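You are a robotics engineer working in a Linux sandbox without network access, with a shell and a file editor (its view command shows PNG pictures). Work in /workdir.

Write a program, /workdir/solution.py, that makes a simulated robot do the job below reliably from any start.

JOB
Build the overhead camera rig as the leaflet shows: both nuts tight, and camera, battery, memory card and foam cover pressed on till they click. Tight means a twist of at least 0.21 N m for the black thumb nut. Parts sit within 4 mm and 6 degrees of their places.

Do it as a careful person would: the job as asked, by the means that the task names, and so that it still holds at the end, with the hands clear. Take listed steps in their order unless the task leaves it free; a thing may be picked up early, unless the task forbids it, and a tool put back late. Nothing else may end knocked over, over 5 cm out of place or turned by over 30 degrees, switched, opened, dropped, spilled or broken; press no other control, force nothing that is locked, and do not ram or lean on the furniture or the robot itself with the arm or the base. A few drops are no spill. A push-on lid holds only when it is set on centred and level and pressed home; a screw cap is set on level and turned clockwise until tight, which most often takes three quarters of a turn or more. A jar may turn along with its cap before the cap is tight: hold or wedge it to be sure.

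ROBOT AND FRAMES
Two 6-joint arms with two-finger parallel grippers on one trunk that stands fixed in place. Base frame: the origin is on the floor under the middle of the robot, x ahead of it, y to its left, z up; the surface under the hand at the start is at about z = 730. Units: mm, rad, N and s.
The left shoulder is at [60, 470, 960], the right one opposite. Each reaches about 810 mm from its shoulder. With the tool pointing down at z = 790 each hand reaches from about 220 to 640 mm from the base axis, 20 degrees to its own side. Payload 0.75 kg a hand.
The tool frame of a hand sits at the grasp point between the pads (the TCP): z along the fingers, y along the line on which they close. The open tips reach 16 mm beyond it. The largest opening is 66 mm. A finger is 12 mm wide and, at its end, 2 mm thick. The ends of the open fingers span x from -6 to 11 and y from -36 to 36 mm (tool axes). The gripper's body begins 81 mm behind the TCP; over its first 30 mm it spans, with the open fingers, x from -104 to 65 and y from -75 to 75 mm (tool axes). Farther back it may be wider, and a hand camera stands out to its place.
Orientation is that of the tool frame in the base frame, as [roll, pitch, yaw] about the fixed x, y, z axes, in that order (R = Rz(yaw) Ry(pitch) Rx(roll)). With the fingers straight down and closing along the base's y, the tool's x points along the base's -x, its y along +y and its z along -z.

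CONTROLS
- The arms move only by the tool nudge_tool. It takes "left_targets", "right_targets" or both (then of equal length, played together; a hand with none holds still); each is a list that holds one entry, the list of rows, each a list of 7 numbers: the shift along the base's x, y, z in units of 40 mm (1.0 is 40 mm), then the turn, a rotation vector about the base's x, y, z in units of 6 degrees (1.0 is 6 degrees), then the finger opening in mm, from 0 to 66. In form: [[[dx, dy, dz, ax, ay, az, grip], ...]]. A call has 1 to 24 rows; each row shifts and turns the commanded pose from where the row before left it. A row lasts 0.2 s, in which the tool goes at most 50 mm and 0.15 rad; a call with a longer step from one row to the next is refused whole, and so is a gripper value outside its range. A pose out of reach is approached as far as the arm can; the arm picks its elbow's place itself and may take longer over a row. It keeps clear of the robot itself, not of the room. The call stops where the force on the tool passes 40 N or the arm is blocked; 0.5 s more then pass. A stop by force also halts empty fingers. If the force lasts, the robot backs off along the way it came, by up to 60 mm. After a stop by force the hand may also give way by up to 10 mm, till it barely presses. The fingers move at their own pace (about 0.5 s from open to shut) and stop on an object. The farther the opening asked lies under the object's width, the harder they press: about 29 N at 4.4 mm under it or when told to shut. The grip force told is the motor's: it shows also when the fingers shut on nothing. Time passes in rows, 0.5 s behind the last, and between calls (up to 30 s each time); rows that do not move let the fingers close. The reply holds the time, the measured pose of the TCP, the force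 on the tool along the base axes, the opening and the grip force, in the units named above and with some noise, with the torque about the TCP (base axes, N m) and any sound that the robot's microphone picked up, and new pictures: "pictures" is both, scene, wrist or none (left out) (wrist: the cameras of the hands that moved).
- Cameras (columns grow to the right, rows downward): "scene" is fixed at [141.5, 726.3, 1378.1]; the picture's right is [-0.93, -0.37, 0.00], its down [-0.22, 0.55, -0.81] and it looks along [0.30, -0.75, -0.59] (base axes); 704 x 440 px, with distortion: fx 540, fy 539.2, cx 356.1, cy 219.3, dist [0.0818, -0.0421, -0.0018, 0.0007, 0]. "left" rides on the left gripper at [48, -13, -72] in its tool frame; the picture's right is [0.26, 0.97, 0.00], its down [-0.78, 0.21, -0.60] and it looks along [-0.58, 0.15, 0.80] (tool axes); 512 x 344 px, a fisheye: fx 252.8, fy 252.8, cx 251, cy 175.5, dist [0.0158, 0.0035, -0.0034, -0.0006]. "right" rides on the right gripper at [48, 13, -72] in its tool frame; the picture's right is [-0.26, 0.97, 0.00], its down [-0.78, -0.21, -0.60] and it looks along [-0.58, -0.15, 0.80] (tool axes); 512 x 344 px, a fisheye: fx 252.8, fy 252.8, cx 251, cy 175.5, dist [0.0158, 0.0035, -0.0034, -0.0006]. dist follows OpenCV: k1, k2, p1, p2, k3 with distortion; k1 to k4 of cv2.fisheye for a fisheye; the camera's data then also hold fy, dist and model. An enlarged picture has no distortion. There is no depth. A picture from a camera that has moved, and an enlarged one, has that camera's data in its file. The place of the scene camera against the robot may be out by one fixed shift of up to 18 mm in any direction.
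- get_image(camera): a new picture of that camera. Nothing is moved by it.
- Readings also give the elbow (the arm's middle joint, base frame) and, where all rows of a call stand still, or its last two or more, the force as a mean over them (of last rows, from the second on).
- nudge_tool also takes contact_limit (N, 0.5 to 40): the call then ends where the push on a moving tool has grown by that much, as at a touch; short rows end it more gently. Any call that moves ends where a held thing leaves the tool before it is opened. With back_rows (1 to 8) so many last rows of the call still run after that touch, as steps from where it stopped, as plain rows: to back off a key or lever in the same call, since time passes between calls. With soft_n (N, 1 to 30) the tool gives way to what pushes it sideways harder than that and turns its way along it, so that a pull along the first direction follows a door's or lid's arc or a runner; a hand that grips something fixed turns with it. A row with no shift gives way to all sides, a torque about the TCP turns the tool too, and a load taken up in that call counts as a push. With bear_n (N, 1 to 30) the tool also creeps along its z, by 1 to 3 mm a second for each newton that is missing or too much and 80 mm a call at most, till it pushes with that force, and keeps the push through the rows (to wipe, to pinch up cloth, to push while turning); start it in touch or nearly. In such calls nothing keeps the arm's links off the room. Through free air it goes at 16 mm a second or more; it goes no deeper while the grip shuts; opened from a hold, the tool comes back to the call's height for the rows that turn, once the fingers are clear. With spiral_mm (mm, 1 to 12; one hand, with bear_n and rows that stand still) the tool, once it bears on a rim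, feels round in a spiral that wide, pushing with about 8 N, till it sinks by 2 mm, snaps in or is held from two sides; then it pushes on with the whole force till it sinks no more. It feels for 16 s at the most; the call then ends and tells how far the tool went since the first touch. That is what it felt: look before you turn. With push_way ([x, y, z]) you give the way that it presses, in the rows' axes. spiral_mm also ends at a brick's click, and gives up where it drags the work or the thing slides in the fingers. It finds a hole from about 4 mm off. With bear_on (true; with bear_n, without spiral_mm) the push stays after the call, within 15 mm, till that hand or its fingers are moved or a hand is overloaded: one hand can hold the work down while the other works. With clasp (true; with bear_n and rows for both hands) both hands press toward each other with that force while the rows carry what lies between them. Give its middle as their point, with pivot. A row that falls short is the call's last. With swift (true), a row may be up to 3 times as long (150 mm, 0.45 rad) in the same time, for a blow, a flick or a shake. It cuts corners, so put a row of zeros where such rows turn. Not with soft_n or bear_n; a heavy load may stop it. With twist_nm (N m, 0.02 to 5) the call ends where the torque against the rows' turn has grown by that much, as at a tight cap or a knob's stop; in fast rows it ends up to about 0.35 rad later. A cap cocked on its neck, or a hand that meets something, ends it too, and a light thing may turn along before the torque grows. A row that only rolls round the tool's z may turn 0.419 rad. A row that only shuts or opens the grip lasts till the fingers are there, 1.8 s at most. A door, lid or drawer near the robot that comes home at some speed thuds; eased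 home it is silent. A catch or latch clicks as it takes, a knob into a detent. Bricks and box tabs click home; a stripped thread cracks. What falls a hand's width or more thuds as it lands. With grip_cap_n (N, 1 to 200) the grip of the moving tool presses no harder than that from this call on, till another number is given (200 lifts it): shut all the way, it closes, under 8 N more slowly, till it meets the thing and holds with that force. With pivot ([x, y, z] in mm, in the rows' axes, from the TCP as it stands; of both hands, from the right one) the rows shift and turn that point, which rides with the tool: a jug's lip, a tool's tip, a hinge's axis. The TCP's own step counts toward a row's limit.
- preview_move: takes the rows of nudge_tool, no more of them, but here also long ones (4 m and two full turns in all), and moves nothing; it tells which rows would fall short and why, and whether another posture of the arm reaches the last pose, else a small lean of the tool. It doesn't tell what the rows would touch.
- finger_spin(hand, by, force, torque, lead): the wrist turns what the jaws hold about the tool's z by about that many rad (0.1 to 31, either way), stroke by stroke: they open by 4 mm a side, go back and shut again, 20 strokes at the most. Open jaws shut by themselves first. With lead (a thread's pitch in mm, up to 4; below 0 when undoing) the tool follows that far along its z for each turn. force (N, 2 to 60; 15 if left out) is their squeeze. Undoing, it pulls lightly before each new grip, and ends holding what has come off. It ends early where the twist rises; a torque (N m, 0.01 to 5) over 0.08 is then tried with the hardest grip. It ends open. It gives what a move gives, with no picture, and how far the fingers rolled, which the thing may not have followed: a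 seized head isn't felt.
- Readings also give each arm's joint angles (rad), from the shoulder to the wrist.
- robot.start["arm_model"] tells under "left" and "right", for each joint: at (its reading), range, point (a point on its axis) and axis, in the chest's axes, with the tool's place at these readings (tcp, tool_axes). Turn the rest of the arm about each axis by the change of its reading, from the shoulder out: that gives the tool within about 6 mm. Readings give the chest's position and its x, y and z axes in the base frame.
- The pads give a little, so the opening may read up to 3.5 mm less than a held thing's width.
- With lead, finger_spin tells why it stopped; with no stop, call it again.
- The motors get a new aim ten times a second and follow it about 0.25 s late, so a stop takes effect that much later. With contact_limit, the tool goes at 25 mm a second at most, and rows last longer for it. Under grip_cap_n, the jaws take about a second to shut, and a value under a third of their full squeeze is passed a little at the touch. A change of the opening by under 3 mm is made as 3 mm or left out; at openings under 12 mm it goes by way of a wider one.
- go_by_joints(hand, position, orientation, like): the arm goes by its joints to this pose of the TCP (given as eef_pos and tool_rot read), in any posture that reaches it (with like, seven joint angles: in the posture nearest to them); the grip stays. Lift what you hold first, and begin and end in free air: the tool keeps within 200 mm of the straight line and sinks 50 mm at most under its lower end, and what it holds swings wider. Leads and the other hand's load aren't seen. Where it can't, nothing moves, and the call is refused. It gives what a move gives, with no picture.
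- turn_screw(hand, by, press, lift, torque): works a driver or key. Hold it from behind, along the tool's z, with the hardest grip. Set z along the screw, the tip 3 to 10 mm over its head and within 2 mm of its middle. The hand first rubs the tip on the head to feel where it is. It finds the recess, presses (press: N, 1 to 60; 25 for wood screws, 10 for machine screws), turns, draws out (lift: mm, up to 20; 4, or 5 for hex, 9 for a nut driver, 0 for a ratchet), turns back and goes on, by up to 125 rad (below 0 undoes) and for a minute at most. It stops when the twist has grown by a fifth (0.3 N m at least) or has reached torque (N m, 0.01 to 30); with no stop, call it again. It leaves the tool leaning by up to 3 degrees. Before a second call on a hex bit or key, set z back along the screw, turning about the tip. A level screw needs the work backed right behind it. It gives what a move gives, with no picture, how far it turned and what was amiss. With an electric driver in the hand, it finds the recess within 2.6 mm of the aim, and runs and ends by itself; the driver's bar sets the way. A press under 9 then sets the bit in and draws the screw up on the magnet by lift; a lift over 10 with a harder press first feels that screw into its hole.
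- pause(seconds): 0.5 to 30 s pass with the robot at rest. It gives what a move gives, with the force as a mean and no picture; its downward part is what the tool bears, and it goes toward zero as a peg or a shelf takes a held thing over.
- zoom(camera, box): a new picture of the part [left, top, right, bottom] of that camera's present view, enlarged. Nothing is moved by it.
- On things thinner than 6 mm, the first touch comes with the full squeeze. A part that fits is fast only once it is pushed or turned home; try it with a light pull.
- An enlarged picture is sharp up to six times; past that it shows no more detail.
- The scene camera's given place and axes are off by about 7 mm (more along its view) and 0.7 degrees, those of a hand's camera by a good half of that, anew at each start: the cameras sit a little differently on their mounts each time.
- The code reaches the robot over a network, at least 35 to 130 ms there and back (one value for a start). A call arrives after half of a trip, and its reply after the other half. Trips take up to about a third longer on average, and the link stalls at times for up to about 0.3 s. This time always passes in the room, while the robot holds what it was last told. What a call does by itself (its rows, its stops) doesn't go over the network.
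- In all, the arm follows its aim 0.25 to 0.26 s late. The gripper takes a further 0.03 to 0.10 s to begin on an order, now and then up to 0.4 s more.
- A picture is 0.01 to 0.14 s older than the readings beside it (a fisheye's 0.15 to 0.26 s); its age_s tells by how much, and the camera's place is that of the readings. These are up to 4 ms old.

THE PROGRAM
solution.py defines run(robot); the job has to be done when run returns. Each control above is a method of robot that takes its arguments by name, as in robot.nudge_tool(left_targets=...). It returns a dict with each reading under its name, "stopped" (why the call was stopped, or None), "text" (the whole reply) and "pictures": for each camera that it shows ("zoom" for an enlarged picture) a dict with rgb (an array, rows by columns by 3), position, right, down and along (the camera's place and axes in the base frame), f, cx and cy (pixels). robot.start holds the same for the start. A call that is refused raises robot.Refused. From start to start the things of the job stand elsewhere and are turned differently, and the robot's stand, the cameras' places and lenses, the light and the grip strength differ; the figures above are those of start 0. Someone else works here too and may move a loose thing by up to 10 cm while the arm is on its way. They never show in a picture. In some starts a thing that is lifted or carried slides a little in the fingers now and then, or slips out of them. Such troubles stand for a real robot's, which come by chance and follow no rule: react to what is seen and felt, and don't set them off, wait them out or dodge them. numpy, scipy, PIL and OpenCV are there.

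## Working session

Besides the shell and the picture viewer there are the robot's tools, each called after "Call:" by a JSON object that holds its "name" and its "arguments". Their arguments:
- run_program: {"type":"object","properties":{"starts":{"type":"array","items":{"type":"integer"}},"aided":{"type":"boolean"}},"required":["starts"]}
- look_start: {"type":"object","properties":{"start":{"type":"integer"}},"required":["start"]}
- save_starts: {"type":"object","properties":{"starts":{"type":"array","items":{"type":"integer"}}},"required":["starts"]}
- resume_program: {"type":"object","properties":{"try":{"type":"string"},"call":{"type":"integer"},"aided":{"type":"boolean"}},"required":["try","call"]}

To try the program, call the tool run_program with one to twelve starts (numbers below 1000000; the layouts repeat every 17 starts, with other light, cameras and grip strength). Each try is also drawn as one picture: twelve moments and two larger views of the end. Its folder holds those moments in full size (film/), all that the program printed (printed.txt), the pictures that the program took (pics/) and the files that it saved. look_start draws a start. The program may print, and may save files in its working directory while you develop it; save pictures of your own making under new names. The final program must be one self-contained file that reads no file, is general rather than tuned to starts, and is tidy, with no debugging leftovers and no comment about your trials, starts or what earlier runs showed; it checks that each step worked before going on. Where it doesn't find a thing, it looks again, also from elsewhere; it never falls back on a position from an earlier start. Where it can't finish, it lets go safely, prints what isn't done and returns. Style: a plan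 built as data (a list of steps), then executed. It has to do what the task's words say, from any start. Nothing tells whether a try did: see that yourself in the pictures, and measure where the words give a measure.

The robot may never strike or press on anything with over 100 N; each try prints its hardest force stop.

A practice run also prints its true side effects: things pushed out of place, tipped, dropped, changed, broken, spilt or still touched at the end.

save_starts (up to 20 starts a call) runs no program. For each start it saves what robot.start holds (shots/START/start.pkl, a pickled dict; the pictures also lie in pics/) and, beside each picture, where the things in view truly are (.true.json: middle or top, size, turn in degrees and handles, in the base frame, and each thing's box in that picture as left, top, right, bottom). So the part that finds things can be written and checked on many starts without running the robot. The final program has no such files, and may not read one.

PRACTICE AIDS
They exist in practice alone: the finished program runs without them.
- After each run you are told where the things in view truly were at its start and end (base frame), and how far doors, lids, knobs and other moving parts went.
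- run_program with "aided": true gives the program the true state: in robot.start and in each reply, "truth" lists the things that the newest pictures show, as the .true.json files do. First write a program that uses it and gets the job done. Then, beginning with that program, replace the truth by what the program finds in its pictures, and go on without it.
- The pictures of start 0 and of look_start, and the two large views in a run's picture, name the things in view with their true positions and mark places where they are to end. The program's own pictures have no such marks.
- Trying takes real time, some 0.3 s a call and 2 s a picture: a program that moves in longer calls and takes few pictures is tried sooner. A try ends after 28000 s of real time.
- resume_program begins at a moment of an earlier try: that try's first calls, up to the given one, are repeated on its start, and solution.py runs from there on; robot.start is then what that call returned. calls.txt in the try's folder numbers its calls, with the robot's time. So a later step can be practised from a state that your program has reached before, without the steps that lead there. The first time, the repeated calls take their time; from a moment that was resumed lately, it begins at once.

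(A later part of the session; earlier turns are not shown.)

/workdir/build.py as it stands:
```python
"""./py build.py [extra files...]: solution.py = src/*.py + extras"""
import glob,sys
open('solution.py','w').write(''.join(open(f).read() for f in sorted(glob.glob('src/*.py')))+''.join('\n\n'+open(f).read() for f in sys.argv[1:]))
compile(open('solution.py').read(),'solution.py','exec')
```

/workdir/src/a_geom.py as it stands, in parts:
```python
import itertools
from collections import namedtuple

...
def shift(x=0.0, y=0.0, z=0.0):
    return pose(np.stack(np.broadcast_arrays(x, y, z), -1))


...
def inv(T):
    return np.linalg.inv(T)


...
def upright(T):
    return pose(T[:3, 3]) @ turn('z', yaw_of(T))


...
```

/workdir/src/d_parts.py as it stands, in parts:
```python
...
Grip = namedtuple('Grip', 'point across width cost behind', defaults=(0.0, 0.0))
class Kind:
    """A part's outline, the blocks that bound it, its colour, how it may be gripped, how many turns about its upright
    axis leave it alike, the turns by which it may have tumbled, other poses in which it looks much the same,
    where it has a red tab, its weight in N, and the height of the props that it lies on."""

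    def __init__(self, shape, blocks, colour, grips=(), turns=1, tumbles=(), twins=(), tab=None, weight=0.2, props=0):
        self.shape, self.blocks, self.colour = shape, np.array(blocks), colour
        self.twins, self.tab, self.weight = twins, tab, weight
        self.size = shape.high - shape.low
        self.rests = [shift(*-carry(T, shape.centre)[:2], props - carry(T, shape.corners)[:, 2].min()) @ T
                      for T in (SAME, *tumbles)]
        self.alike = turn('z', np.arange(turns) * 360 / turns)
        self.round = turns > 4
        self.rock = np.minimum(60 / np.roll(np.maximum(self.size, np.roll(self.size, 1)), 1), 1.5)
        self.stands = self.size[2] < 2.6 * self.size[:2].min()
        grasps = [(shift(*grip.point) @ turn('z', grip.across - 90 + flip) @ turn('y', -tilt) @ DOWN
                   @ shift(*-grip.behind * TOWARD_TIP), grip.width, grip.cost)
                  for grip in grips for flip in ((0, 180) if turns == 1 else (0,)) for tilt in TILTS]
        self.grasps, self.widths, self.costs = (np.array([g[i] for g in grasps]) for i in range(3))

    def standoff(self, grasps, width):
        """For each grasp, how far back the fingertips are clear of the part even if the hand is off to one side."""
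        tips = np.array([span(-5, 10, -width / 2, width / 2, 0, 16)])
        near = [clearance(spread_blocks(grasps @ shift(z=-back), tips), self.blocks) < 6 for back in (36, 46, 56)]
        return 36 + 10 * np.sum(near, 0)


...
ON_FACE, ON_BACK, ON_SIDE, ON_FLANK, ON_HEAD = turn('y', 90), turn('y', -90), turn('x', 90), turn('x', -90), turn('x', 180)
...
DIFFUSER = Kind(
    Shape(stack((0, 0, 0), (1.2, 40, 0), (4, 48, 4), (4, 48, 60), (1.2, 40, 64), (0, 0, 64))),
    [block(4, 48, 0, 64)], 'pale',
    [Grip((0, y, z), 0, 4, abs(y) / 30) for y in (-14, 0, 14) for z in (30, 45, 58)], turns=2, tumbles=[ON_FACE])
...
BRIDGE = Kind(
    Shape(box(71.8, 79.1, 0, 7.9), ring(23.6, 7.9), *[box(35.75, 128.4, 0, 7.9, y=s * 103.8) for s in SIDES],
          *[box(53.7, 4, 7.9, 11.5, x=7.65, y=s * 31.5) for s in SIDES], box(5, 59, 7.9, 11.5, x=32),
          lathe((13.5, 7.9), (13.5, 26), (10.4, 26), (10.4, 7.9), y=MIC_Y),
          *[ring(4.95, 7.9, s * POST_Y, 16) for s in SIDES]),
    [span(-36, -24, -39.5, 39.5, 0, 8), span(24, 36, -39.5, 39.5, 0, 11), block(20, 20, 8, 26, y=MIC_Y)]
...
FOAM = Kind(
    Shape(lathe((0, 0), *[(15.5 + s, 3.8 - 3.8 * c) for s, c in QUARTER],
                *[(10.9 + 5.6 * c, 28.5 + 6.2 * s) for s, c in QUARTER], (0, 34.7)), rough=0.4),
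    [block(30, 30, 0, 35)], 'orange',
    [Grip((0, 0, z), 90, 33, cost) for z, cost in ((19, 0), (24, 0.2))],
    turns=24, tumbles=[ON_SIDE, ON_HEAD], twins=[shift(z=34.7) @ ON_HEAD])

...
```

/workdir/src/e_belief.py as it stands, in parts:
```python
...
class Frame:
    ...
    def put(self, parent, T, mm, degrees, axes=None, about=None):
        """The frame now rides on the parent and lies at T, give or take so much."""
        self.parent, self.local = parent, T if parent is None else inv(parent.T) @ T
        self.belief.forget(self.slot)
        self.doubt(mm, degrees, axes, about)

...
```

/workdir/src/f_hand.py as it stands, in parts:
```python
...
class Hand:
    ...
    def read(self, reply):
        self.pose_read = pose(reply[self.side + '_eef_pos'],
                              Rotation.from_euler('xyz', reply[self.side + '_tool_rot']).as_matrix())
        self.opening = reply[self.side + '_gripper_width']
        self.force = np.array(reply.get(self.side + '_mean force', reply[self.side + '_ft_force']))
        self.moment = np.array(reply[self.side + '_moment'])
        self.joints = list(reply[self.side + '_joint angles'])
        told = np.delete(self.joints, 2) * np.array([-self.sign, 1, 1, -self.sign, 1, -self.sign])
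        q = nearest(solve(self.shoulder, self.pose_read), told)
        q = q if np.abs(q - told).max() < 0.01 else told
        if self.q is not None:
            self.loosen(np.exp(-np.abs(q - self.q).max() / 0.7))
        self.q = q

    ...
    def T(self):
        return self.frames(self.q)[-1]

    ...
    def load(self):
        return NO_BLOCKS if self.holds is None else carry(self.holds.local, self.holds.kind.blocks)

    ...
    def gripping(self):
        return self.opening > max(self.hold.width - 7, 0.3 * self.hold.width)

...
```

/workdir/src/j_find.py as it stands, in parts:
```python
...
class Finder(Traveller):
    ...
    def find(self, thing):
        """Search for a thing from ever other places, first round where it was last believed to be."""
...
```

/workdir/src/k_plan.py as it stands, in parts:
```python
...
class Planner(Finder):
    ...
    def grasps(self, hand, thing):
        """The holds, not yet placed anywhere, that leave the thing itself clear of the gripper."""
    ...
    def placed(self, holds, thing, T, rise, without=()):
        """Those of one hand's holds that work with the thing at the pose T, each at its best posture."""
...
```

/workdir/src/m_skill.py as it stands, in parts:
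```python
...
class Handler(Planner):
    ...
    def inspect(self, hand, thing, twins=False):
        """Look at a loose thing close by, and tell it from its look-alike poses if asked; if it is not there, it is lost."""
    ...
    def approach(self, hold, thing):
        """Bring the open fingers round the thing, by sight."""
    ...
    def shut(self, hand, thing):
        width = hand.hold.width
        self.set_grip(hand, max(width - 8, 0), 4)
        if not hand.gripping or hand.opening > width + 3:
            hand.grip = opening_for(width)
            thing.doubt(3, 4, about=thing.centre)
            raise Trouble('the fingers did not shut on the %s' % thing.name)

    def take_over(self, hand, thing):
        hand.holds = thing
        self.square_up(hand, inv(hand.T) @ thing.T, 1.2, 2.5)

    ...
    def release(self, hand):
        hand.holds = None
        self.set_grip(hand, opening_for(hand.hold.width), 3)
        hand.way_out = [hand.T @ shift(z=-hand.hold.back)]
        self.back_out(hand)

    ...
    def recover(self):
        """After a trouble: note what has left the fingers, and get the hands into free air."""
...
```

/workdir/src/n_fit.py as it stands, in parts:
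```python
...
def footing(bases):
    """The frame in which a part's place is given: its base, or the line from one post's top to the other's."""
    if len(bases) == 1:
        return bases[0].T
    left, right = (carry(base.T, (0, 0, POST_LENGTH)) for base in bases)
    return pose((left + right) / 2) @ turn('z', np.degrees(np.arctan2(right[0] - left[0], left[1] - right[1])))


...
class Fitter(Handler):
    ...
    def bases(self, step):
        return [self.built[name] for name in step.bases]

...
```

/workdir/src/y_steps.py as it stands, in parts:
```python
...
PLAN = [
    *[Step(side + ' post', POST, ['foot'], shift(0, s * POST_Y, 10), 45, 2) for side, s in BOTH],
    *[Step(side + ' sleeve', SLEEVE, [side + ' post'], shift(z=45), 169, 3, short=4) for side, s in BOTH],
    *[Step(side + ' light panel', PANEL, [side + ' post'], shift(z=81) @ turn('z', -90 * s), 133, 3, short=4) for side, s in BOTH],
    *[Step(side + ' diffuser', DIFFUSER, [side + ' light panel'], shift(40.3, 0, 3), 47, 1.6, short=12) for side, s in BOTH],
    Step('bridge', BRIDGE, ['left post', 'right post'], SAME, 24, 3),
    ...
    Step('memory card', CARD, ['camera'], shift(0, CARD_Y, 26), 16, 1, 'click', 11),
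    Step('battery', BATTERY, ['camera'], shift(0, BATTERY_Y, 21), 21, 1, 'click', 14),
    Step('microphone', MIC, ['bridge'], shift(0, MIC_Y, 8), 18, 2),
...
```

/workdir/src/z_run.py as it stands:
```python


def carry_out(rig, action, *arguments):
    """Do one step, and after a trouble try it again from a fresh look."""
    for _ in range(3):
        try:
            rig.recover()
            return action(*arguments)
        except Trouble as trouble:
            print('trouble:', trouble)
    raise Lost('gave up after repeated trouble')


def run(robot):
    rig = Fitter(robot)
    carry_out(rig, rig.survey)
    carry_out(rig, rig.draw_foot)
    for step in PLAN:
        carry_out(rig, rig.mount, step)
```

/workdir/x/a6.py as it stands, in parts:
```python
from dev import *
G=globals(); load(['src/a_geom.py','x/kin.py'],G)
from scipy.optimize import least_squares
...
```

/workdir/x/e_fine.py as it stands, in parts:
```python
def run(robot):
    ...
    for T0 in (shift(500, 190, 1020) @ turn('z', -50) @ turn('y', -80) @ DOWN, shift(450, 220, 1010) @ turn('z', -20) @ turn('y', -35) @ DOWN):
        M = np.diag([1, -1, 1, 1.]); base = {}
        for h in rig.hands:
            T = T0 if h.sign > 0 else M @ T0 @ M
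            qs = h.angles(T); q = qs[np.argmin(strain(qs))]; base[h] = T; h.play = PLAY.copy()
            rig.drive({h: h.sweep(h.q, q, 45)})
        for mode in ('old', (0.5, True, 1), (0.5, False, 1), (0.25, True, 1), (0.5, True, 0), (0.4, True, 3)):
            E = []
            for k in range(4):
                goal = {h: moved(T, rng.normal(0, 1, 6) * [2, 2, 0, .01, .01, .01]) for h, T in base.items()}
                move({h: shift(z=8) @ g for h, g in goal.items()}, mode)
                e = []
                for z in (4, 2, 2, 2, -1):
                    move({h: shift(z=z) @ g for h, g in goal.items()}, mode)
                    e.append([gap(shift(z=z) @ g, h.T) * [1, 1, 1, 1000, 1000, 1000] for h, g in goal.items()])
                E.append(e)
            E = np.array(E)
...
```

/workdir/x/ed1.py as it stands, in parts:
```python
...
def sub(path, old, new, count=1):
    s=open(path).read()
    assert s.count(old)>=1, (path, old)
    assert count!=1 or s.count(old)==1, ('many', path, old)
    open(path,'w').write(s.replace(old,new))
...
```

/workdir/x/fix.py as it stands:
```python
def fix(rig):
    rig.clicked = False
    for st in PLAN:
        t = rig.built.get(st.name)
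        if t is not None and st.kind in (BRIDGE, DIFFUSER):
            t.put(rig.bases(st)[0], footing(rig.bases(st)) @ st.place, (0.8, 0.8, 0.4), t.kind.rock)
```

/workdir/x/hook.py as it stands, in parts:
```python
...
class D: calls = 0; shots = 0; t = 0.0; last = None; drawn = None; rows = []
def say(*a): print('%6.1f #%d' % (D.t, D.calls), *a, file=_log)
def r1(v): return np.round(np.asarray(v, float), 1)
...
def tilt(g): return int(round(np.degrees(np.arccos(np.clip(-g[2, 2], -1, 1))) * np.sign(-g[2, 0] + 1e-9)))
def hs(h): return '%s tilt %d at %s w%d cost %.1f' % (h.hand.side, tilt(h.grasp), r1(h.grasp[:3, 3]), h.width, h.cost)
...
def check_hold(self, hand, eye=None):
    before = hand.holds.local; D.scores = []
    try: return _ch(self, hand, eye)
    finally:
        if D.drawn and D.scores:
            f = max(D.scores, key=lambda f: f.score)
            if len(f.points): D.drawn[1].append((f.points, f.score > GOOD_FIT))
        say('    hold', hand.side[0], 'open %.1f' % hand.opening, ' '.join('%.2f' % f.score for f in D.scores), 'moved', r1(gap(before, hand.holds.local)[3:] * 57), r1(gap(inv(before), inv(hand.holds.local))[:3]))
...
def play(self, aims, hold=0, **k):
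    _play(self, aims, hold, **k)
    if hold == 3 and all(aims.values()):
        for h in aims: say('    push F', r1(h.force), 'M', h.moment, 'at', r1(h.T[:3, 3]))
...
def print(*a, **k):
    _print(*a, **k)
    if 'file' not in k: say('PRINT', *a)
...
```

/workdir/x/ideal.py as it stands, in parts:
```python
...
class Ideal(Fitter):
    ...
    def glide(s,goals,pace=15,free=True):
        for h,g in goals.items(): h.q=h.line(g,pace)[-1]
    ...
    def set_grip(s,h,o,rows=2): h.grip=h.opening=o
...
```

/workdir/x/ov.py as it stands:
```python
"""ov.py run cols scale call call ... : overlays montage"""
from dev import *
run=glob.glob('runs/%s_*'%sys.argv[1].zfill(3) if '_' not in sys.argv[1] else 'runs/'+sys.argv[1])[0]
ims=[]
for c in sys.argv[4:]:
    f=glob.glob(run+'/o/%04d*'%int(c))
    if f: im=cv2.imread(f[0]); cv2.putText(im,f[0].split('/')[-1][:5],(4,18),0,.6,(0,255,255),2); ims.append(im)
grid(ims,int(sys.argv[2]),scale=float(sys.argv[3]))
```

```bash
cd /workdir && cat src/n_fit.py
```

```text
# ---------------------------------------------------------------- putting parts in

HOVER, SEATED, GRIP_ERROR = 12.0, 4.5, 3.0
BEST_PLACE = (495, -45)
THREAD, PITCH, TIGHT = 7.0, 1.25, 0.27


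def footing(bases):
    """The frame in which a part's place is given: its base, or the line from one post's top to the other's."""
    if len(bases) == 1:
        return bases[0].T
    left, right = (carry(base.T, (0, 0, POST_LENGTH)) for base in bases)
    return pose((left + right) / 2) @ turn('z', np.degrees(np.arctan2(right[0] - left[0], left[1] - right[1])))


class Seat:
    """Where a held part is to go: a pose on its bases, reached along their upright axis."""

    def __init__(self, step, bases, thing, hold):
        self.step, self.bases, self.thing, self.hand = step, bases, thing, hold.hand
        self.local = pose(step.place[:3, 3], (inv(footing(bases)) @ hold.T)[:3, :3])
        self.drift = np.zeros(2)
        self.ends = np.array([(0, s * POST_Y, 0) for s in SIDES] if len(bases) > 1 else [(0, 0, 0)], float)

    def pose(self, height=0.0):
        return footing(self.bases) @ shift(z=height) @ self.local

    def tool(self, height):
        return shift(*self.drift) @ self.pose(height) @ inv(self.thing.local)

    @property
    def height(self):
        return (inv(self.pose()) @ self.thing.T)[2, 3]

    @property
    def mouths(self):
        """Where the part first meets its bases."""
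        return carry(self.pose(self.step.depth), self.ends)

    def error(self):
        """How far the part's ends are off their axes, and how far it is turned, in degrees."""
        off = inv(self.pose()) @ self.thing.T
        return (norm((carry(off, self.ends) - self.ends)[:, :2], 1).max(),
                lean_of(off) if self.thing.kind.round else np.degrees(norm(rotvec(off))))


class Fitter(Handler):
    """Lines parts up by sight and slides them home by feel."""

    def __init__(self, robot):
        super().__init__(robot)
        self.built, self.last = {}, None

    def bases(self, step):
        return [self.built[name] for name in step.bases]

    def post_watch(self, seat, hold):
        """Bring the free hand's camera to see the mouth from across the holding hand's view."""
        hand, eye = seat.hand, self.other(seat.hand)
        mouth = min(seat.mouths, key=lambda point: norm(point - eye.shoulder))
        view = unit((mouth - hand.camera.T[:3, 3]) * (1, 1, 0))
        path = hand.blocks_at(hold.q, WIDEST).reshape(-1, 8, 3)
        q = self.viewpoint(eye, mouth + (0, 0, 4), 170, lambda cameras: 1.5 * np.abs(cameras[:, :3, 2] @ view)
                           + 2 * np.abs(cameras[:, 2, 2] + 0.35), (seat.thing, *seat.bases), path)
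        if q is None:
            return self.park(eye)
        eye.grip = WIDEST
        self.travel(eye, q)
        return eye

    def watch(self, seat, eye):
        """Sight the part and its bases from both hands."""
        things, seen = [seat.thing, *seat.bases], []
        for hand, mouth in itertools.product(filter(None, (seat.hand, eye)), seat.mouths):
            near = [t for t in self.things if t.built and t not in things and norm(t.centre - mouth) < 130]
            points = np.r_[around(mouth, 32), around(seat.hand.T[:3, 3], 22)]
            seen.append(self.look(hand, things + near, points))
        for thing, results in zip(things, zip(*seen)):
            if False in results and True not in results:
                thing.doubt(1.5, 1.5)
                raise Trouble('the %s is not as it was thought to be' % thing.name)

    def line_up(self, seat, eye):
        """Hold the part square over the mouth, a little above it."""
        step, seat.drift = seat.step, np.zeros(2)
        for k, height in enumerate((7, 5, 3.5, 3, 3, 3)):
            self.glide({seat.hand: seat.tool(step.depth + height)}, 6)
            if k < 2:
                self.watch(seat, eye)
            mm, degrees = seat.error()
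            if k > 0 and mm < 0.5 * step.leeway and degrees < 1:
                return

    def lowest(self, seat):
        """How low the part can be brought before the fingers, once open, would touch something."""
        hand, heights = seat.hand, np.arange(seat.step.short + GRIP_ERROR, -3.1, -1)
        tools = np.array([seat.tool(height) for height in heights])
        room = clearance(spread_blocks(tools, finger_blocks(opening_for(hand.hold.width))), self.obstacles())
        return heights[np.minimum.accumulate(room) > 0.5].min(initial=heights[0])

    def wiggle(self, seat):
        """Bear lightly on the part where it sticks and move it round in a spiral; True if it sinks."""
        hand, stuck = seat.hand, seat.height
        push = np.array([0, 0, -3.5]), seat.pose(stuck)[:3, 3]
        turns = np.arange(7) * 2 * np.pi / 7
        for radius in (1.5, 2.7, 4):
            self.lead(hand, hand.q, [shift(radius * np.cos(a), radius * np.sin(a)) @ seat.tool(stuck) for a in turns]
                      + [seat.tool(stuck)], push=push)
            if seat.height < stuck - 2:
                return True
        return False

    def slide_in(self, seat):
        """Lower the part, by small steps at the mouth, and wiggle it where it sticks; True if it gets far enough."""
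        hand, step = seat.hand, seat.step
        q, height, snags = hand.q, seat.height, 0
        low = self.lowest(seat)
        enough = max(low, 0) + step.catch
        while height > low and (step.finish == 'rest' or seat.height > enough):
            height = max(height - (3.5 if height > step.depth - 10 else 20), low)
            q = self.lead(hand, q, [seat.tool(height)])
            if seat.height < step.depth - 8:
                seat.drift = 0.6 * (seat.thing.T - seat.pose(seat.height))[:2, 3]
            if seat.height > enough and (seat.height > height + 4 or height == low):
                snags += 1
                if snags > 3 or not self.wiggle(seat):
                    return False
                q, height = hand.q, seat.height
        return seat.height < enough

    def press_home(self, seat):
        """Push straight down, ever harder, till the part clicks."""
        hand, trim, calm = seat.hand, np.zeros(3), seat.hand.force * (1, 1, 0)
        direction = unit(np.r_[0.005 * (seat.bases[0].T[:2, 3] - seat.pose()[:2, 3]), -1])
        try:
            for newtons in range(6, 32, 3):
                if self.clicked:
                    break
                q = hand.line(seat.tool(seat.height), 99)[-1]
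                self.play({hand: [hand.command(q, (newtons * direction + trim, seat.thing.centre))]}, 3)
                trim += 0.4 * (newtons * direction + hand.force - 0.5 * calm) * (1, 1, 0.5)
        except Stopped:
            pass
        hand.way = np.zeros(6)
        self.play({hand: [hand.command(hand.q, (3 * direction, seat.thing.centre))]}, 1)
        return self.clicked

    def screw_tight(self, seat):
        """Turn the nut clockwise, stroke by stroke, till it is seen to be down and has resisted three times running."""
        hand, nut = seat.hand, seat.thing
        grasp, start, height, resisted = inv(nut.local), 0, THREAD, 0
        first, last = self.swing(hand.hold._replace(T=seat.pose()), hand.q, [nut])
        shut, hand.way_out = hand.grip, []

        def arc(a, b, z, degrees, wait):
            angles = np.r_[[a] * wait, np.linspace(a, b, int(abs(b - a) / degrees) + 2)[1:]]
            return seat.pose(z) @ turn('z', angles) @ grasp

        for stroke in range(int(12 * 360 / max(first - last, 20))):
            height = max(height - 0.9 * PITCH * (start - last) / 360, 0)
            hand.grip, end, stopped = shut, last, False
            try:
                self.lead(hand, hand.q, arc(start, last, height - 1.5, 4 if resisted else 8, 3), 40, twist_nm=TIGHT + 0.03)
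            except Stopped:
                end, stopped = yaw_of(inv(seat.pose()) @ hand.T @ inv(grasp)), True
            if not hand.gripping:
                raise Trouble('the fingers did not shut on the %s' % seat.step.name)
            resisted = resisted + 1 if stopped or hand.moment[2] > TIGHT else 0
            grasp, start, hand.holds, hand.grip = hand.hold.grasp, first, None, hand.hold.width + 12
            nut.put(seat.bases[0], seat.pose(height), (0.3, 0.3, 1.5), 0.5)
            self.lead(hand, hand.q, arc(end, first, height, 8, 3 if resisted else 1), 40)
            hand.learn(hand.q - 2 * STILL * hand.way)
            if stroke % 6 == 0 or resisted > 2:
                self.watch(seat, None)
                if resisted > 2 and seat.height < 3:
                    return True
                height = np.clip((height + seat.height) / 2, 0, THREAD)
        return False

    def seen_height(self, thing, base, place, lookers):
        """How high above its place on the base the thing is seen; None if it does not show there."""
        pictures = [(hand, self.snap(hand, carry(place, thing.kind.shape.corners), 20)) for hand in lookers]
        worth = {}
        for height in (0, 8, 16, 24):
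            thing.put(base, shift(z=height) @ place, (0.8, 0.8, 2.5), thing.kind.rock)
            fits = filter(None, (self.match(hand, picture, thing) for hand, picture in pictures))
            worth[height] = np.mean([fit.score for fit in fits] or [0]) - 0.1 * (height > 0)
        thing.put(base, shift(z=max(worth, key=worth.get)) @ place, (0.8, 0.8, 2.5), thing.kind.rock)
        seen = []
        for hand, picture in pictures:
            self.sight(hand, picture, base)
            seen.append(self.sight(hand, picture, thing))
        return (inv(base.T) @ thing.T)[2, 3] - (inv(base.T) @ place)[2, 3] if any(seen) else None

    def check_seat(self, step, thing, place, lookers):
        """Make sure by sight that the part that was let go sits in its place, and note it as built."""
        base = self.bases(step)[0]
        height = self.seen_height(thing, base, base.T @ place, lookers)
        for hand in self.hands:
            if (height is None or height > SEATED) and step.finish == 'rest' and self.face(hand, thing):
                height = self.seen_height(thing, base, base.T @ place, [hand])
        if step.finish == 'rest' and height is None:
            self.lose(thing)
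            raise Trouble('the %s does not show in its place' % step.name)
        if step.finish == 'rest' and height > SEATED:
            thing.lift = max(step.depth - height, 0) + HOVER
            raise Trouble('the %s sticks %.0f mm above its place' % (step.name, height))
        thing.put(base, base.T @ place, (0.8, 0.8, 0.4), thing.kind.rock)
        thing.name, thing.built, self.built[step.name] = step.name, True, thing

    def insert(self, step, thing, hold):
        hand = hold.hand
        seat = Seat(step, self.bases(step), thing, hold)
        self.travel(hand, hold.q[-3])
        eye = self.post_watch(seat, hold)
        for _ in range(5):
            self.confirm_hold(hand, eye)
            self.watch(seat, eye)
            self.line_up(seat, eye)
            hand.way_out, self.clicked = [seat.tool(step.depth + HOVER)], False
            done = self.slide_in(seat) and (self.press_home(seat) if step.finish == 'click' else self.look(hand, [thing]) != [False])
            self.unsettle(seat.bases)
            if done:
                break
            self.back_out(hand)
        else:
            raise Trouble('the %s does not go in' % thing.name)
        if step.finish == 'screw':
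            eye = self.park(self.other(hand))
            if not self.screw_tight(seat):
                raise Trouble('the %s does not get tight' % step.name)
        thing.put(seat.bases[0], footing(seat.bases) @ step.place, (0.6, 0.6, 4), 1.5)
        place = thing.local
        self.release(hand)
        self.unsettle(seat.bases)
        self.check_seat(step, thing, place, list(filter(None, (hand, eye))))

    def unsettle(self, bases):
        """A touch may have shifted the bases in their own seats, and the foot on the board."""
        self.foot.doubt((1, 1, 0), (0, 0, 0.4))
        for base in bases:
            while base is not self.foot:
                base.doubt((0.3, 0.3, 0), (0.5, 0.5, 0.8))
                base = base.parent

    def mount(self, step):
        """Bring a part of the step's kind to its place, regrasping it as often as it takes."""
        for moves in range(8):
            spare = [t for t in self.things if t.kind is step.kind and not t.built]
            held = [t for t in spare if t.parent in self.hands]
            for thing in spare:
                self.find(thing)
            short = step.short + (GRIP_ERROR if held else 0)
            seat = shift(z=short) @ footing(self.bases(step)) @ step.place
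            best = (np.inf,)
            for thing in held or sorted(spare, key=lambda t: (t is not self.last, -t.centre[1])):
                best = min(best, (*self.plan(thing, seat, step.depth + HOVER - short, step.finish == 'screw', REGRASP + moves), thing),
                           key=lambda plan: plan[0])
                if best[0] < 9:
                    break
            if np.isinf(best[0]):
                raise Trouble('no way is seen to bring the %s to its place' % step.name)
            _, action, holds, self.last = best
            if action == 'insert':
                return self.insert(step, self.last, *holds)
            {'pick': self.pick, 'pass': self.hand_over, 'set down': self.set_down}[action](self.last, *holds)

    def draw_foot(self):
        """Draw the foot, by both its sockets, some way toward the place that the arms reach best."""
        foot = self.foot
        if abs(yaw_of(foot.T)) > 90:
            foot.put(None, foot.T @ turn('z', 180), (2, 2, 0.4), (0.2, 0.2, 0.5))
        self.built['foot'], foot.built = foot, True
        shifts = np.array([shift(-r * np.cos(a), -r * np.sin(a)) for r in (20, 30, 40) for a in np.radians([0, 15, 30, 45])])
        room = clearance(spread_blocks(shifts @ foot.T, FOOT.blocks + (0, 0, 2)), self.obstacles([foot, self.board]))
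        gain = norm(foot.T[:2, 3] - BEST_PLACE) - norm((shifts @ foot.T)[:, :2, 3] - BEST_PLACE, 1) - 99 * (room < 8)
        if gain.max() < 15:
            return
        move, holds = shifts[gain.argmax()], []
        for hand in self.hands:
            own = [hold for hold in self.placed(self.grasps(hand, foot), foot, foot.T, 0)
                   if (inv(foot.T) @ hold.T @ hold.grasp)[1, 3] * hand.sign > 0]
            holds.append(cheapest(self.placed(own, foot, move @ foot.T, 0)).before)
        if None in holds:
            return
        for hold in holds:
            self.approach(hold, foot)
        for hold in holds:
            self.shut(hold.hand, foot)
        starts = [hand.T for hand in self.hands]
        self.glide({hand: shift(z=2) @ move @ hand.T for hand in self.hands}, 5, free=False)
        went = np.mean([hand.T[:2, 3] - T[:2, 3] for hand, T in zip(self.hands, starts)], 0)
        foot.local = shift(*went) @ foot.local
        foot.doubt((3, 3, 0), (0, 0, 1))
        for hand in self.hands:
            self.release(hand)
        for hand in self.hands:
            self.look(hand, [foot])
```

```bash
cd /workdir && awk '/STEP 18/{f=1} f' runs/041_start3/log.txt | cut -c1-220 | head -70; ls runs/041_start3 runs/041_start3/o | tail -40
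```

```text
1762.3 #1253 STEP 18 foam cover cpu 14
1762.3 #1253   pick foam cover at [ 365.8 -445.9  741.3]: right tilt -45 at [ 0.  0. 24.] w33 cost 0.3
1767.3 #1254     drive r 16 err [-3.6  0.1 -1.2]
1767.3 #1255     look r foam cover 0.88 (1.3,0.2)
1768.4 #1256     glide r err [-1.3 -0.5  0.6 -0.3  0.3  0.3] F [ 3.2 -1.2 -1.1]
1768.4 #1257     look r foam cover 0.89 (0.9,0.1)
1770.1 #1258     glide r err [-2.1 -0.3 -0.2 -0.2  0.4  0.1] F [ 0.1 -0.3  1.9]
1770.9 #1259     glide r err [ 0.7 -0.  -1.3  0.   0.1  0.1] F [-2.   0.7  0.9]
1772.7 #1260     shut 26.2 (w 33) force 5.1
1774.0 #1261     glide r err [-1.1  0.9 -1.9  0.  -0.1 -0.3] F [ 1.5  0.2 -3.4]
1774.0 #1262     hold r open 26.2 0.64 0.63 moved [0.1 0.1 0.1] [-0.7 -0.8  3. ]
1774.0 #1262   insert right tilt -45 at [-0.3 -1.2 26. ] w33 cost 0.2
1777.7 #1263   REPLY stopped in row 15 (right hand): the held thing left the tool; the commanded pose is now the measured one []
1777.7 #1264     anchor right [409.7, -373.4, 897.6] [-1.1, -0.1, -1.0] [-0.01, -0.01, 0.01]
1778.5 #1264 PRINT trouble: stopped in row 15 (right hand): the held thing left the tool; the commanded pose is now the measured one
1781.9 #1266     drive r 6 err [0.2 0.8 2.1]
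1781.9 #1267     judge foam cover wide 0.75/0.79 0.70/0.73 0.50/0.50 [ 426. -390.  758.]
1781.9 #1268     judge foam cover close 0.74/0.73 0.68/0.66 0.67/0.66 [ 427. -389.  758.]
1781.9 #1268   scan right missing []
1781.9 #1268   pick foam cover at [ 411.9 -398.5  757.8]: right tilt 53 at [ 0.  0. 19.] w33 cost 1.1
1784.8 #1269     drive r 7 err [ 1.   1.4 -1.5]
1784.8 #1270     look r foam cover 0.75 (1.6,0.3)
1785.8 #1271     glide r err [-0.3  1.1 -0.6  0.   0.4  0.1] F [ 3.6  1.  -0.7]
1785.8 #1272     look r foam cover 0.80 (0.6,0.1)
1787.6 #1273     glide r err [-1.4  0.7 -1.4 -0.1  0.4  0.2] F [4.6 1.5 3. ]
1788.3 #1274     glide r err [-1.6  0.5 -1.3  0.   0.3  0.1] F [ 3.9  2.5 -1.9]
1789.1 #1275     glide r err [-0.6 -2.3 -0.7  0.1  0.2 -0.3] F [ 1.1  0.5 -2.3]
1790.6 #1276   REPLY stopped in row 4 (right hand): the held thing left the tool; the commanded pose is now the measured one []
1790.6 #1277     anchor right [431.3, -387.5, 753.7] [-0.7, 0.4, -0.8] [0.03, -0.09, 0.01]
1791.4 #1277 PRINT trouble: stopped in row 4 (right hand): the held thing left the tool; the commanded pose is now the measured one
1792.7 #1278     glide r err [ 0.3  0.2 -0.4  0.2 -0.3 -0.1] F [-3.1 -1.   0.2]
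1792.7 #1278   pick foam cover at [ 412.  -398.3  757.8]: right tilt 53 at [ 0.  0. 19.] w33 cost 1.1
1794.1 #1279     drive r 2 err [0.9 0.4 0.1]
1794.1 #1281 PRINT trouble: the foam cover is not where it was
1794.1 #1281 Traceback (most recent call last):
  File "solution.py", line 2313, in run
    carry_out(rig, *([rig.survey], [rig.draw_foot])[k] if k < 0 else (rig.mount, PLAN[k]))
    ~~~~~~~~~^^^^^^^^^^^^^^^^^^^^^^^^^^^^^^^^^^^^^^^^^^^^^^^^^^^^^^^^^^^^^^^^^^^^^^^^^^^^^
  File "solution.py", line 2164, in carry_out
    raise Lost('gave up after repeated trouble')
<run_path>.Lost: gave up after repeated trouble

1163r.jpg
1164l.jpg
1166r.jpg
1167l.jpg
1180r.jpg
1181r.jpg
1182l.jpg
1184r.jpg
1185l.jpg
1187r.jpg
1188l.jpg
1199r.jpg
1200r.jpg
1201l.jpg
1203r.jpg
1204l.jpg
1206r.jpg
1207l.jpg
1222l.jpg
1225r.jpg
1227r.jpg
1231r.jpg
1234r.jpg
1235r.jpg
1236l.jpg
1238r.jpg
1239l.jpg
1241r.jpg
1242l.jpg
1249r.jpg
1253l.jpg
1255r.jpg
1257r.jpg
1262r.jpg
1267r.jpg
1268r.jpg
1270r.jpg
1272r.jpg
1280r.jpg
1281r.jpg
```

```bash
cd /workdir && cat > x/t_f.py <<'E'
import pickle,numpy as np
R=pickle.load(open('runs/041_start3/rows.pkl','rb'))
for r in R:
    if r[0] in (1259,1260,1261,1263,1264,1275,1276,1277,1278) and r[1] in('nudge_tool','go_by_joints'):
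        k=r[2]; d=r[3]
        rows=k.get('right_targets',[[]])[0]
        print(r[0],r[1],len(rows),rows[-1][-1] if rows else '',d['right_gripper_width'],d['right_grip_force'],d['right_eef_pos'],d['right_tool_rot'],d['stopped'])
        if r[0]==1263: print(np.round(rows,2))
E
./py x/t_f.py; ./py x/ov.py 041_start3 3 0.7 1257 1262 1268 1272 1280 1281
```

```text
1259 nudge_tool 1 49.0 48.8 0.0 [373.0, -446.7, 760.3] [3.115, -0.763, 2.332] None
1260 nudge_tool 4 25.0 26.2 5.1 [373.5, -446.4, 760.6] [3.106, -0.763, 2.339] None
1261 nudge_tool 4 25.0 26.2 4.9 [372.5, -445.4, 783.9] [3.103, -0.763, 2.337] None
1263 nudge_tool 24 25.0 23.9 0.2 [409.8, -373.3, 896.7] [3.016, -0.257, -2.194] stopped in row 15 (right hand): the held thing left the tool; the commanded pose is now the measured one
[[ 1.60e-01  1.00e-01  1.30e-01  3.00e-02 -7.00e-01  1.16e+00  2.50e+01]
 [ 5.00e-02  1.10e-01  1.60e-01  3.00e-02 -5.30e-01  1.11e+00  2.50e+01]
 [ 6.00e-02  1.10e-01  1.70e-01  4.00e-02 -5.10e-01  1.12e+00  2.50e+01]
 [ 6.00e-02  1.20e-01  1.80e-01  4.00e-02 -4.80e-01  1.13e+00  2.50e+01]
 [ 6.00e-02  1.20e-01  1.90e-01  4.00e-02 -4.60e-01  1.13e+00  2.50e+01]
 [ 6.00e-02  1.20e-01  1.90e-01  3.00e-02 -4.40e-01  1.14e+00  2.50e+01]
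 [ 6.00e-02  1.30e-01  2.00e-01  3.00e-02 -4.10e-01  1.14e+00  2.50e+01]
 [ 7.00e-02  1.30e-01  2.10e-01  2.00e-02 -3.90e-01  1.14e+00  2.50e+01]
 [ 6.00e-02  1.40e-01  2.20e-01  1.00e-02 -3.70e-01  1.14e+00  2.50e+01]
 [ 6.00e-02  1.40e-01  2.30e-01 -0.00e+00 -3.50e-01  1.14e+00  2.50e+01]
 [ 6.00e-02  1.50e-01  2.40e-01 -2.00e-02 -3.30e-01  1.14e+00  2.50e+01]
 [ 6.00e-02  1.50e-01  2.50e-01 -4.00e-02 -3.10e-01  1.14e+00  2.50e+01]
 [ 6.00e-02  1.60e-01  2.60e-01 -5.00e-02 -2.90e-01  1.13e+00  2.50e+01]
 [ 5.00e-02  1.60e-01  2.60e-01 -7.00e-02 -2.80e-01  1.13e+00  2.50e+01]
 [ 4.00e-02  1.70e-01  2.70e-01 -9.00e-02 -2.60e-01  1.12e+00  2.50e+01]
 [ 4.00e-02  1.70e-01  2.80e-01 -1.10e-01 -2.50e-01  1.11e+00  2.50e+01]
 [ 1.90e-01  2.30e-01  2.40e-01 -1.10e-01 -3.60e-01  1.22e+00  2.50e+01]
 [ 1.50e-01  2.30e-01  2.60e-01 -1.60e-01 -3.10e-01  1.20e+00  2.50e+01]
 [ 1.40e-01  2.50e-01  2.80e-01 -1.90e-01 -3.00e-01  1.19e+00  2.50e+01]
 [ 1.30e-01  2.60e-01  2.90e-01 -2.20e-01 -2.90e-01  1.17e+00  2.50e+01]
 [ 1.70e-01  2.80e-01  2.70e-01 -2.40e-01 -3.00e-01  1.13e+00  2.50e+01]
 [ 1.50e-01  2.90e-01  2.80e-01 -2.70e-01 -3.00e-01  1.11e+00  2.50e+01]
 [ 1.30e-01  3.00e-01  3.00e-01 -3.00e-01 -3.00e-01  1.10e+00  2.50e+01]
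 [ 1.10e-01  3.10e-01  3.10e-01 -3.30e-01 -3.10e-01  1.07e+00  2.50e+01]]
1264 go_by_joints 0  23.9 0.2 [409.7, -373.4, 897.6] [3.014, -0.258, -2.192] None
1275 nudge_tool 1 49.0 48.8 0.1 [429.7, -387.7, 752.5] [3.129, -0.611, -2.597] None
1276 nudge_tool 4 25.0 22.0 5.4 [430.9, -387.6, 753.6] [3.133, -0.611, -2.601] stopped in row 4 (right hand): the held thing left the tool; the commanded pose is now the measured one
1277 go_by_joints 0  26.0 4.8 [431.3, -387.5, 753.7] [3.133, -0.609, -2.601] None
1278 nudge_tool 4 25.0 26.0 4.6 [454.0, -370.4, 789.4] [3.129, -0.604, -2.59] None
```

View /workdir/v/m1.png

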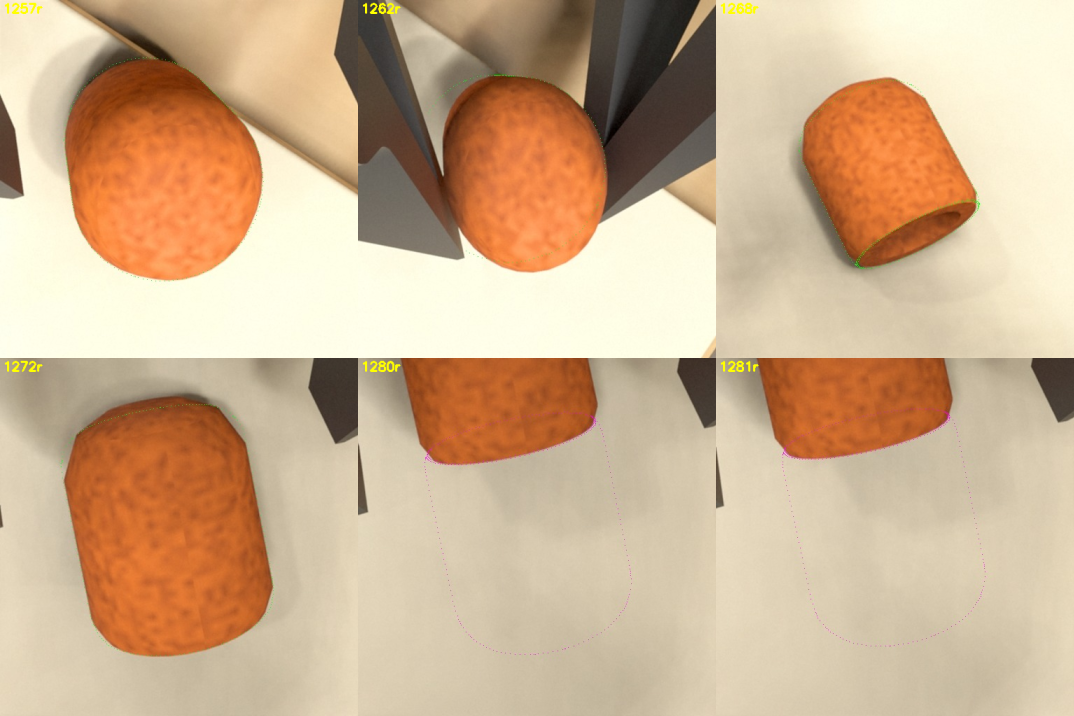

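```bash
cd /workdir && cat > x/exp_foam.py <<'E'
def extra(rig):
    foam = [t for t in rig.things if t.kind is FOAM][0]
    K = Kind(FOAM.shape, FOAM.blocks, 'orange', [Grip((0, 0, z), 90, 33, 0) for z in (13, 18, 24)], turns=24)
    FOAM.grasps, FOAM.widths, FOAM.costs = K.grasps, K.widths, K.costs
    hand = rig.right
    for z, tl, grip in [(18, -45, 25), (18, -45, 20), (13, -15, 23), (24, -45, 25)]:
        try:
            holds = rig.placed(rig.grasps(hand, foam), foam, foam.T, 25)
            hold = min(holds, key=lambda h: abs(h.grasp[2, 3] - z) * 10 + abs(tilt(h.grasp) - tl) + h.cost)
            say('EXP', z, tl, grip, hs(hold))
            rig.approach(hold, foam)
            try: rig.set_grip(hand, grip, 4)
            except Stopped as e: say('stopped', e)
            say('  shut', hand.opening, D.last['right_grip_force'])
            rig.take_over(hand, foam); T0 = hand.T
            rig.glide({hand: shift(z=12) @ T0}, 8)
            for k in range(3):
                try: rig.check_hold(hand)
                except Trouble as e: say('  T', e)
                say('  tool in foam', r1(inv(foam.local)[:3, 3]), hand.opening, D.last['right_grip_force'])
                rig.play({hand: []}, 14)
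            rig.glide({hand: shift(z=0.5) @ T0}, 4, free=False)
            foam.put(None, shift(z=hold.T[2, 3] - foam.T[2, 3]) @ upright(foam.T), (2, 2, 0.4), (0.3, 0.3, 2))
            rig.release(hand); rig.inspect(hand, foam)
        except Trouble as e:
            say('TROUBLE', e); rig.recover(); rig.find(foam)
E
echo '{"until": 13, "resume": "runs/036_start3/state/13.pkl"}' > opt.json && ./py build.py x/hook.py x/fix.py x/exp_foam.py
```

```text
(no output)
```

Call:
{"name": "resume_program", "arguments": {"try": "036_start3", "call": 1039}}

```text
start 3: the program ran to its end; ended at 1617 s after 59 calls; force stops 0; side effects: none; picture: runs/042_start3/film.png
truly, at the start (base frame, mm): rig foot middle [518.0, -70.0, 769.0], turned -90.0 degrees; rig post middle [588.0, 260.0, 854.0], turned -90.0 degrees; spacer sleeve middle [284.0, -42.0, 760.0], turned 157.0 degrees; light panel middle [482.0, 164.0, 767.0], turned 142.0 degrees; diffuser middle [363.0, 281.0, 778.0], turned -90.0 degrees; rig post middle [588.0, 180.0, 854.0], turned -90.0 degrees; spacer sleeve middle [290.0, -98.0, 760.0], turned 158.0 degrees; light panel middle [487.0, 282.0, 767.0], turned -76.0 degrees; diffuser middle [363.0, 231.0, 778.0], turned -90.0 degrees; camera bridge middle [368.0, -70.0, 769.0], turned -90.0 degrees; camera lens middle [482.0, -305.0, 773.0], turned -90.0 degrees; microphone middle [588.0, -310.0, 784.0], turned -90.0 degrees; black thumb nut middle [297.0, -174.0, 750.0], turned 136.0 degrees; black thumb nut middle [296.0, -320.0, 750.0], turned 163.0 degrees; film camera middle [480.0, -451.0, 763.0], turned 111.0 degrees; camera battery middle [588.0, -410.0, 771.0], turned -90.0 degrees
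truly, at the end (base frame, mm): rig foot middle [518.0, -70.0, 769.0], turned -90.0 degrees; rig post middle [518.0, 80.0, 859.0], turned -91.0 degrees; spacer sleeve middle [518.0, 80.0, 815.0], turned 180.0 degrees; light panel middle [519.0, -204.0, 858.0], turned 88.0 degrees; diffuser middle [518.0, 39.0, 869.0], turned -91.0 degrees; spacer sleeve middle [518.0, -219.0, 815.0], turned -91.0 degrees; light panel middle [518.0, 64.0, 858.0], turned -91.0 degrees; camera bridge middle [519.0, -70.0, 955.0], turned -90.0 degrees; camera lens middle [482.0, -305.0, 773.0], turned -90.0 degrees; black thumb nut middle [518.0, 80.0, 958.0], turned 115.0 degrees; film camera middle [480.0, -451.0, 763.0], turned 111.0 degrees; foam cover middle [370.0, -446.0, 761.0], turned -1.0 degrees; accessory block middle [588.0, -360.0, 751.0], turned -90.0 degrees; diffuser block middle [362.0, 256.0, 754.0], turned -91.0 degrees; bridge rest middle [368.0, -70.0, 749.0], turned -90.0 degrees; beige styling board middle [463.0, -70.0, 736.0], turned -90.0 degrees
```

```bash
cd /workdir; cat runs/042_start3/log.txt | grep -v 'glide\|drive' | cut -c1-200; ls runs/042_start3/o
```

```text
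1521.8 #1039 END 13
1521.8 #1039 EXP 18 -45 25 right tilt -45 at [ 0.  0. 18.] w33 cost 0.4
1525.3 #1041     look r foam cover 0.84 (1.7,0.2)
1526.3 #1043     look r foam cover 0.87 (0.4,0.1)
1529.2 #1045   REPLY stopped in row 2 (right hand): the held thing left the tool; the commanded pose is now the measured one []
1529.2 #1046     anchor right [370.5, -447.4, 756.4] [0.1, 1.4, -0.5] [0.02, 0.01, 0.03]
1530.0 #1046 stopped stopped in row 2 (right hand): the held thing left the tool; the commanded pose is now the measured one
1530.0 #1046   shut 23.4 7.2
1530.9 #1047     hold r open 23.4  moved [0. 0. 0.] [0. 0. 0.]
1530.9 #1047   T the foam cover has slipped out
1530.9 #1047   tool in foam [-1.1  1.9 18. ] 23.4 7.1
1534.3 #1048     hold r open 23.4  moved [0. 0. 0.] [0. 0. 0.]
1534.3 #1048   T the foam cover has slipped out
1534.3 #1048   tool in foam [-1.1  1.9 18. ] 23.4 7.0
1537.7 #1049     hold r open 23.4  moved [0. 0. 0.] [0. 0. 0.]
1537.7 #1049   T the foam cover has slipped out
1537.7 #1049   tool in foam [-1.1  1.9 18. ] 23.4 7.0
1545.0 #1054     look r foam cover 0.90 (1.8,0.1)
1545.0 #1054 EXP 18 -45 20 right tilt -45 at [ 0.  0. 18.] w33 cost 0.4
1546.5 #1056     look r foam cover 0.87 (0.4,0.1)
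1547.5 #1058     look r foam cover 0.83 (0.8,0.1)
1550.9 #1060   shut 22.0 11.9
1551.9 #1061     hold r open 22.0  moved [0. 0. 0.] [0. 0. 0.]
1551.9 #1061   T the foam cover has slipped out
1551.9 #1061   tool in foam [-0.6  1.  16.3] 22.0 12.5
1555.2 #1062     hold r open 22.0  moved [0. 0. 0.] [0. 0. 0.]
1555.2 #1062   T the foam cover has slipped out
1555.2 #1062   tool in foam [-0.6  1.  16.3] 22.0 12.3
1558.6 #1063     hold r open 22.0  moved [0. 0. 0.] [0. 0. 0.]
1558.6 #1063   T the foam cover has slipped out
1558.6 #1063   tool in foam [-0.6  1.  16.3] 22.0 12.3
1566.0 #1068     look r foam cover 0.87 (0.6,0.1)
1566.0 #1068 EXP 13 -15 23 right tilt -15 at [ 0.  0. 18.] w33 cost 1.0
1569.9 #1070     look r foam cover 0.97 (1.6,0.2)
1571.0 #1072     look r foam cover 0.97 (0.4,0.1)
1574.4 #1074   REPLY stopped in row 4 (right hand): the held thing left the tool; the commanded pose is now the measured one []
1574.4 #1075     anchor right [366.8, -444.8, 757.6] [-1.0, -0.2, -0.7] [0.03, -0.11, 0.07]
1575.7 #1075 stopped stopped in row 4 (right hand): the held thing left the tool; the commanded pose is now the measured one
1575.7 #1075   shut 24.1 8.2
1576.7 #1076     hold r open 24.1  moved [0. 0. 0.] [0. 0. 0.]
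1576.7 #1076   T the foam cover has slipped out
1576.7 #1076   tool in foam [-1.6 -0.4 18.2] 24.1 7.3
1580.1 #1077     hold r open 24.1  moved [0. 0. 0.] [0. 0. 0.]
1580.1 #1077   T the foam cover has slipped out
1580.1 #1077   tool in foam [-1.6 -0.4 18.2] 24.1 8.0
1583.5 #1078     hold r open 24.1  moved [0. 0. 0.] [0. 0. 0.]
1583.5 #1078   T the foam cover has slipped out
1583.5 #1078   tool in foam [-1.6 -0.4 18.2] 24.1 7.6
1591.0 #1083     look r foam cover 0.97 (0.7,0.1)
1591.0 #1083 EXP 24 -45 25 right tilt -45 at [ 0.  0. 24.] w33 cost 0.2
1594.8 #1085     look r foam cover 0.87 (0.4,0.1)
1595.8 #1087     look r foam cover 0.87 (0.6,0.1)
1598.9 #1089   REPLY stopped in row 3 (right hand): the held thing left the tool; the commanded pose is now the measured one []
1598.9 #1090     anchor right [369.7, -447.0, 760.0] [1.2, 0.0, -0.8] [0.02, 0.02, 0.03]
1600.2 #1090 stopped stopped in row 3 (right hand): the held thing left the tool; the commanded pose is now the measured one
1600.2 #1090   shut 32.1 5.2
1601.7 #1091     hold r open 25.3  moved [0. 0. 0.] [0. 0. 0.]
1601.7 #1091   T the foam cover has slipped out
1601.7 #1091   tool in foam [-1.   1.7 21.6] 25.3 8.4
1605.1 #1092     hold r open 25.6  moved [0. 0. 0.] [0. 0. 0.]
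1605.1 #1092   T the foam cover has slipped out
1605.1 #1092   tool in foam [-1.   1.7 21.6] 25.6 3.2
1608.5 #1093     hold r open 25.8  moved [0. 0. 0.] [0. 0. 0.]
1608.5 #1093   T the foam cover has slipped out
1608.5 #1093   tool in foam [-1.   1.7 21.6] 25.8 3.9
1616.5 #1098     look r foam cover 0.90 (2.2,0.1)
1041r.jpg
1043r.jpg
1054r.jpg
1056r.jpg
1058r.jpg
1068r.jpg
1070r.jpg
1072r.jpg
1083r.jpg
1085r.jpg
1087r.jpg
1098r.jpg
```

```bash
cd /workdir && cat x/ed1.py | head -30; cat > x/ed2.py <<'E'
exec(open('x/ed1.py').read())
sub('src/d_parts.py', '''where it has a red tab, its weight in N, and the height of the props that it lies on."""

    def __init__(self, shape, blocks, colour, grips=(), turns=1, tumbles=(), twins=(), tab=None, weight=0.2, props=0):
        self.shape, self.blocks, self.colour = shape, np.array(blocks), colour
        self.twins, self.tab, self.weight = twins, tab, weight''', '''where it has a red tab, its weight in N, the height of the props that it lies on, and how far it gives in a grip."""

    def __init__(self, shape, blocks, colour, grips=(), turns=1, tumbles=(), twins=(), tab=None, weight=0.2, props=0, give=0):
        self.shape, self.blocks, self.colour = shape, np.array(blocks), colour
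        self.twins, self.tab, self.weight, self.give = twins, tab, weight, give''')
sub('src/d_parts.py', '''((19, 0), (24, 0.2))],
    turns=24, tumbles=[ON_SIDE, ON_HEAD], twins=[shift(z=34.7) @ ON_HEAD])''', '''((18, 0), (21, 0.4))],
    turns=24, tumbles=[ON_SIDE, ON_HEAD], twins=[shift(z=34.7) @ ON_HEAD], give=5)''')
sub('src/f_hand.py', '''        self.opening = reply[self.side + '_gripper_width']
''', '''        self.opening, self.squeeze = reply[self.side + '_gripper_width'], reply[self.side + '_grip_force']
''')
sub('src/f_hand.py', '''self.opening > max(self.hold.width - 7, 0.3 * self.hold.width)''', '''self.squeeze > 2.5 and self.opening > 0.3 * self.hold.width''')
sub('src/m_skill.py', '''        self.set_grip(hand, max(width - 8, 0), 4)
        if not hand.gripping or hand.opening > width + 3:''', '''        with contextlib.suppress(Stopped):
            self.set_grip(hand, width - thing.kind.give - 8, 4)
        if not hand.gripping or not width - 2 * thing.kind.give - 7 < hand.opening < width + 3:''')
sub('src/a_geom.py', 'import itertools\n', 'import contextlib\nimport itertools\n')
sub('src/y_steps.py', "21, 1, 'click', 14)", "21, 1, 'click', 17)")
sub('src/z_run.py', 'range(3)', 'range(4)')
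E
./py x/ed2.py; cat > x/fix.py <<'E'
def fix(rig):
    rig.clicked = False
    for h in rig.hands: h.squeeze = 0
    for st in PLAN:
        t = rig.built.get(st.name)
        if t is not None and st.kind in (BRIDGE, DIFFUSER):
            t.put(rig.bases(st)[0], footing(rig.bases(st)) @ st.place, (0.8, 0.8, 0.4), t.kind.rock)
E
echo '{"until": 19, "resume": "runs/036_start3/state/13.pkl", "skip":[13,14,15,16]}' > opt.json && ./py build.py x/hook.py x/fix.py
```

```text
import re
def sub(path, old, new, count=1):
    s=open(path).read()
    assert s.count(old)>=1, (path, old)
    assert count!=1 or s.count(old)==1, ('many', path, old)
    open(path,'w').write(s.replace(old,new))
def method(path, name, new):
    """replace a method or function by name"""
    s=open(path).read()
    m=re.search(r'^( *)def %s\(.*?(?=^\1(?:def |@)|^class |^# ---|^def |^[A-Z_]+ = |\Z)'%name, s, re.S|re.M)
    assert m,(path,name)
    tail=m.group(0)[len(m.group(0).rstrip('\n')):]
    open(path,'w').write(s[:m.start()]+new.strip('\n')+tail+s[m.end():])
```

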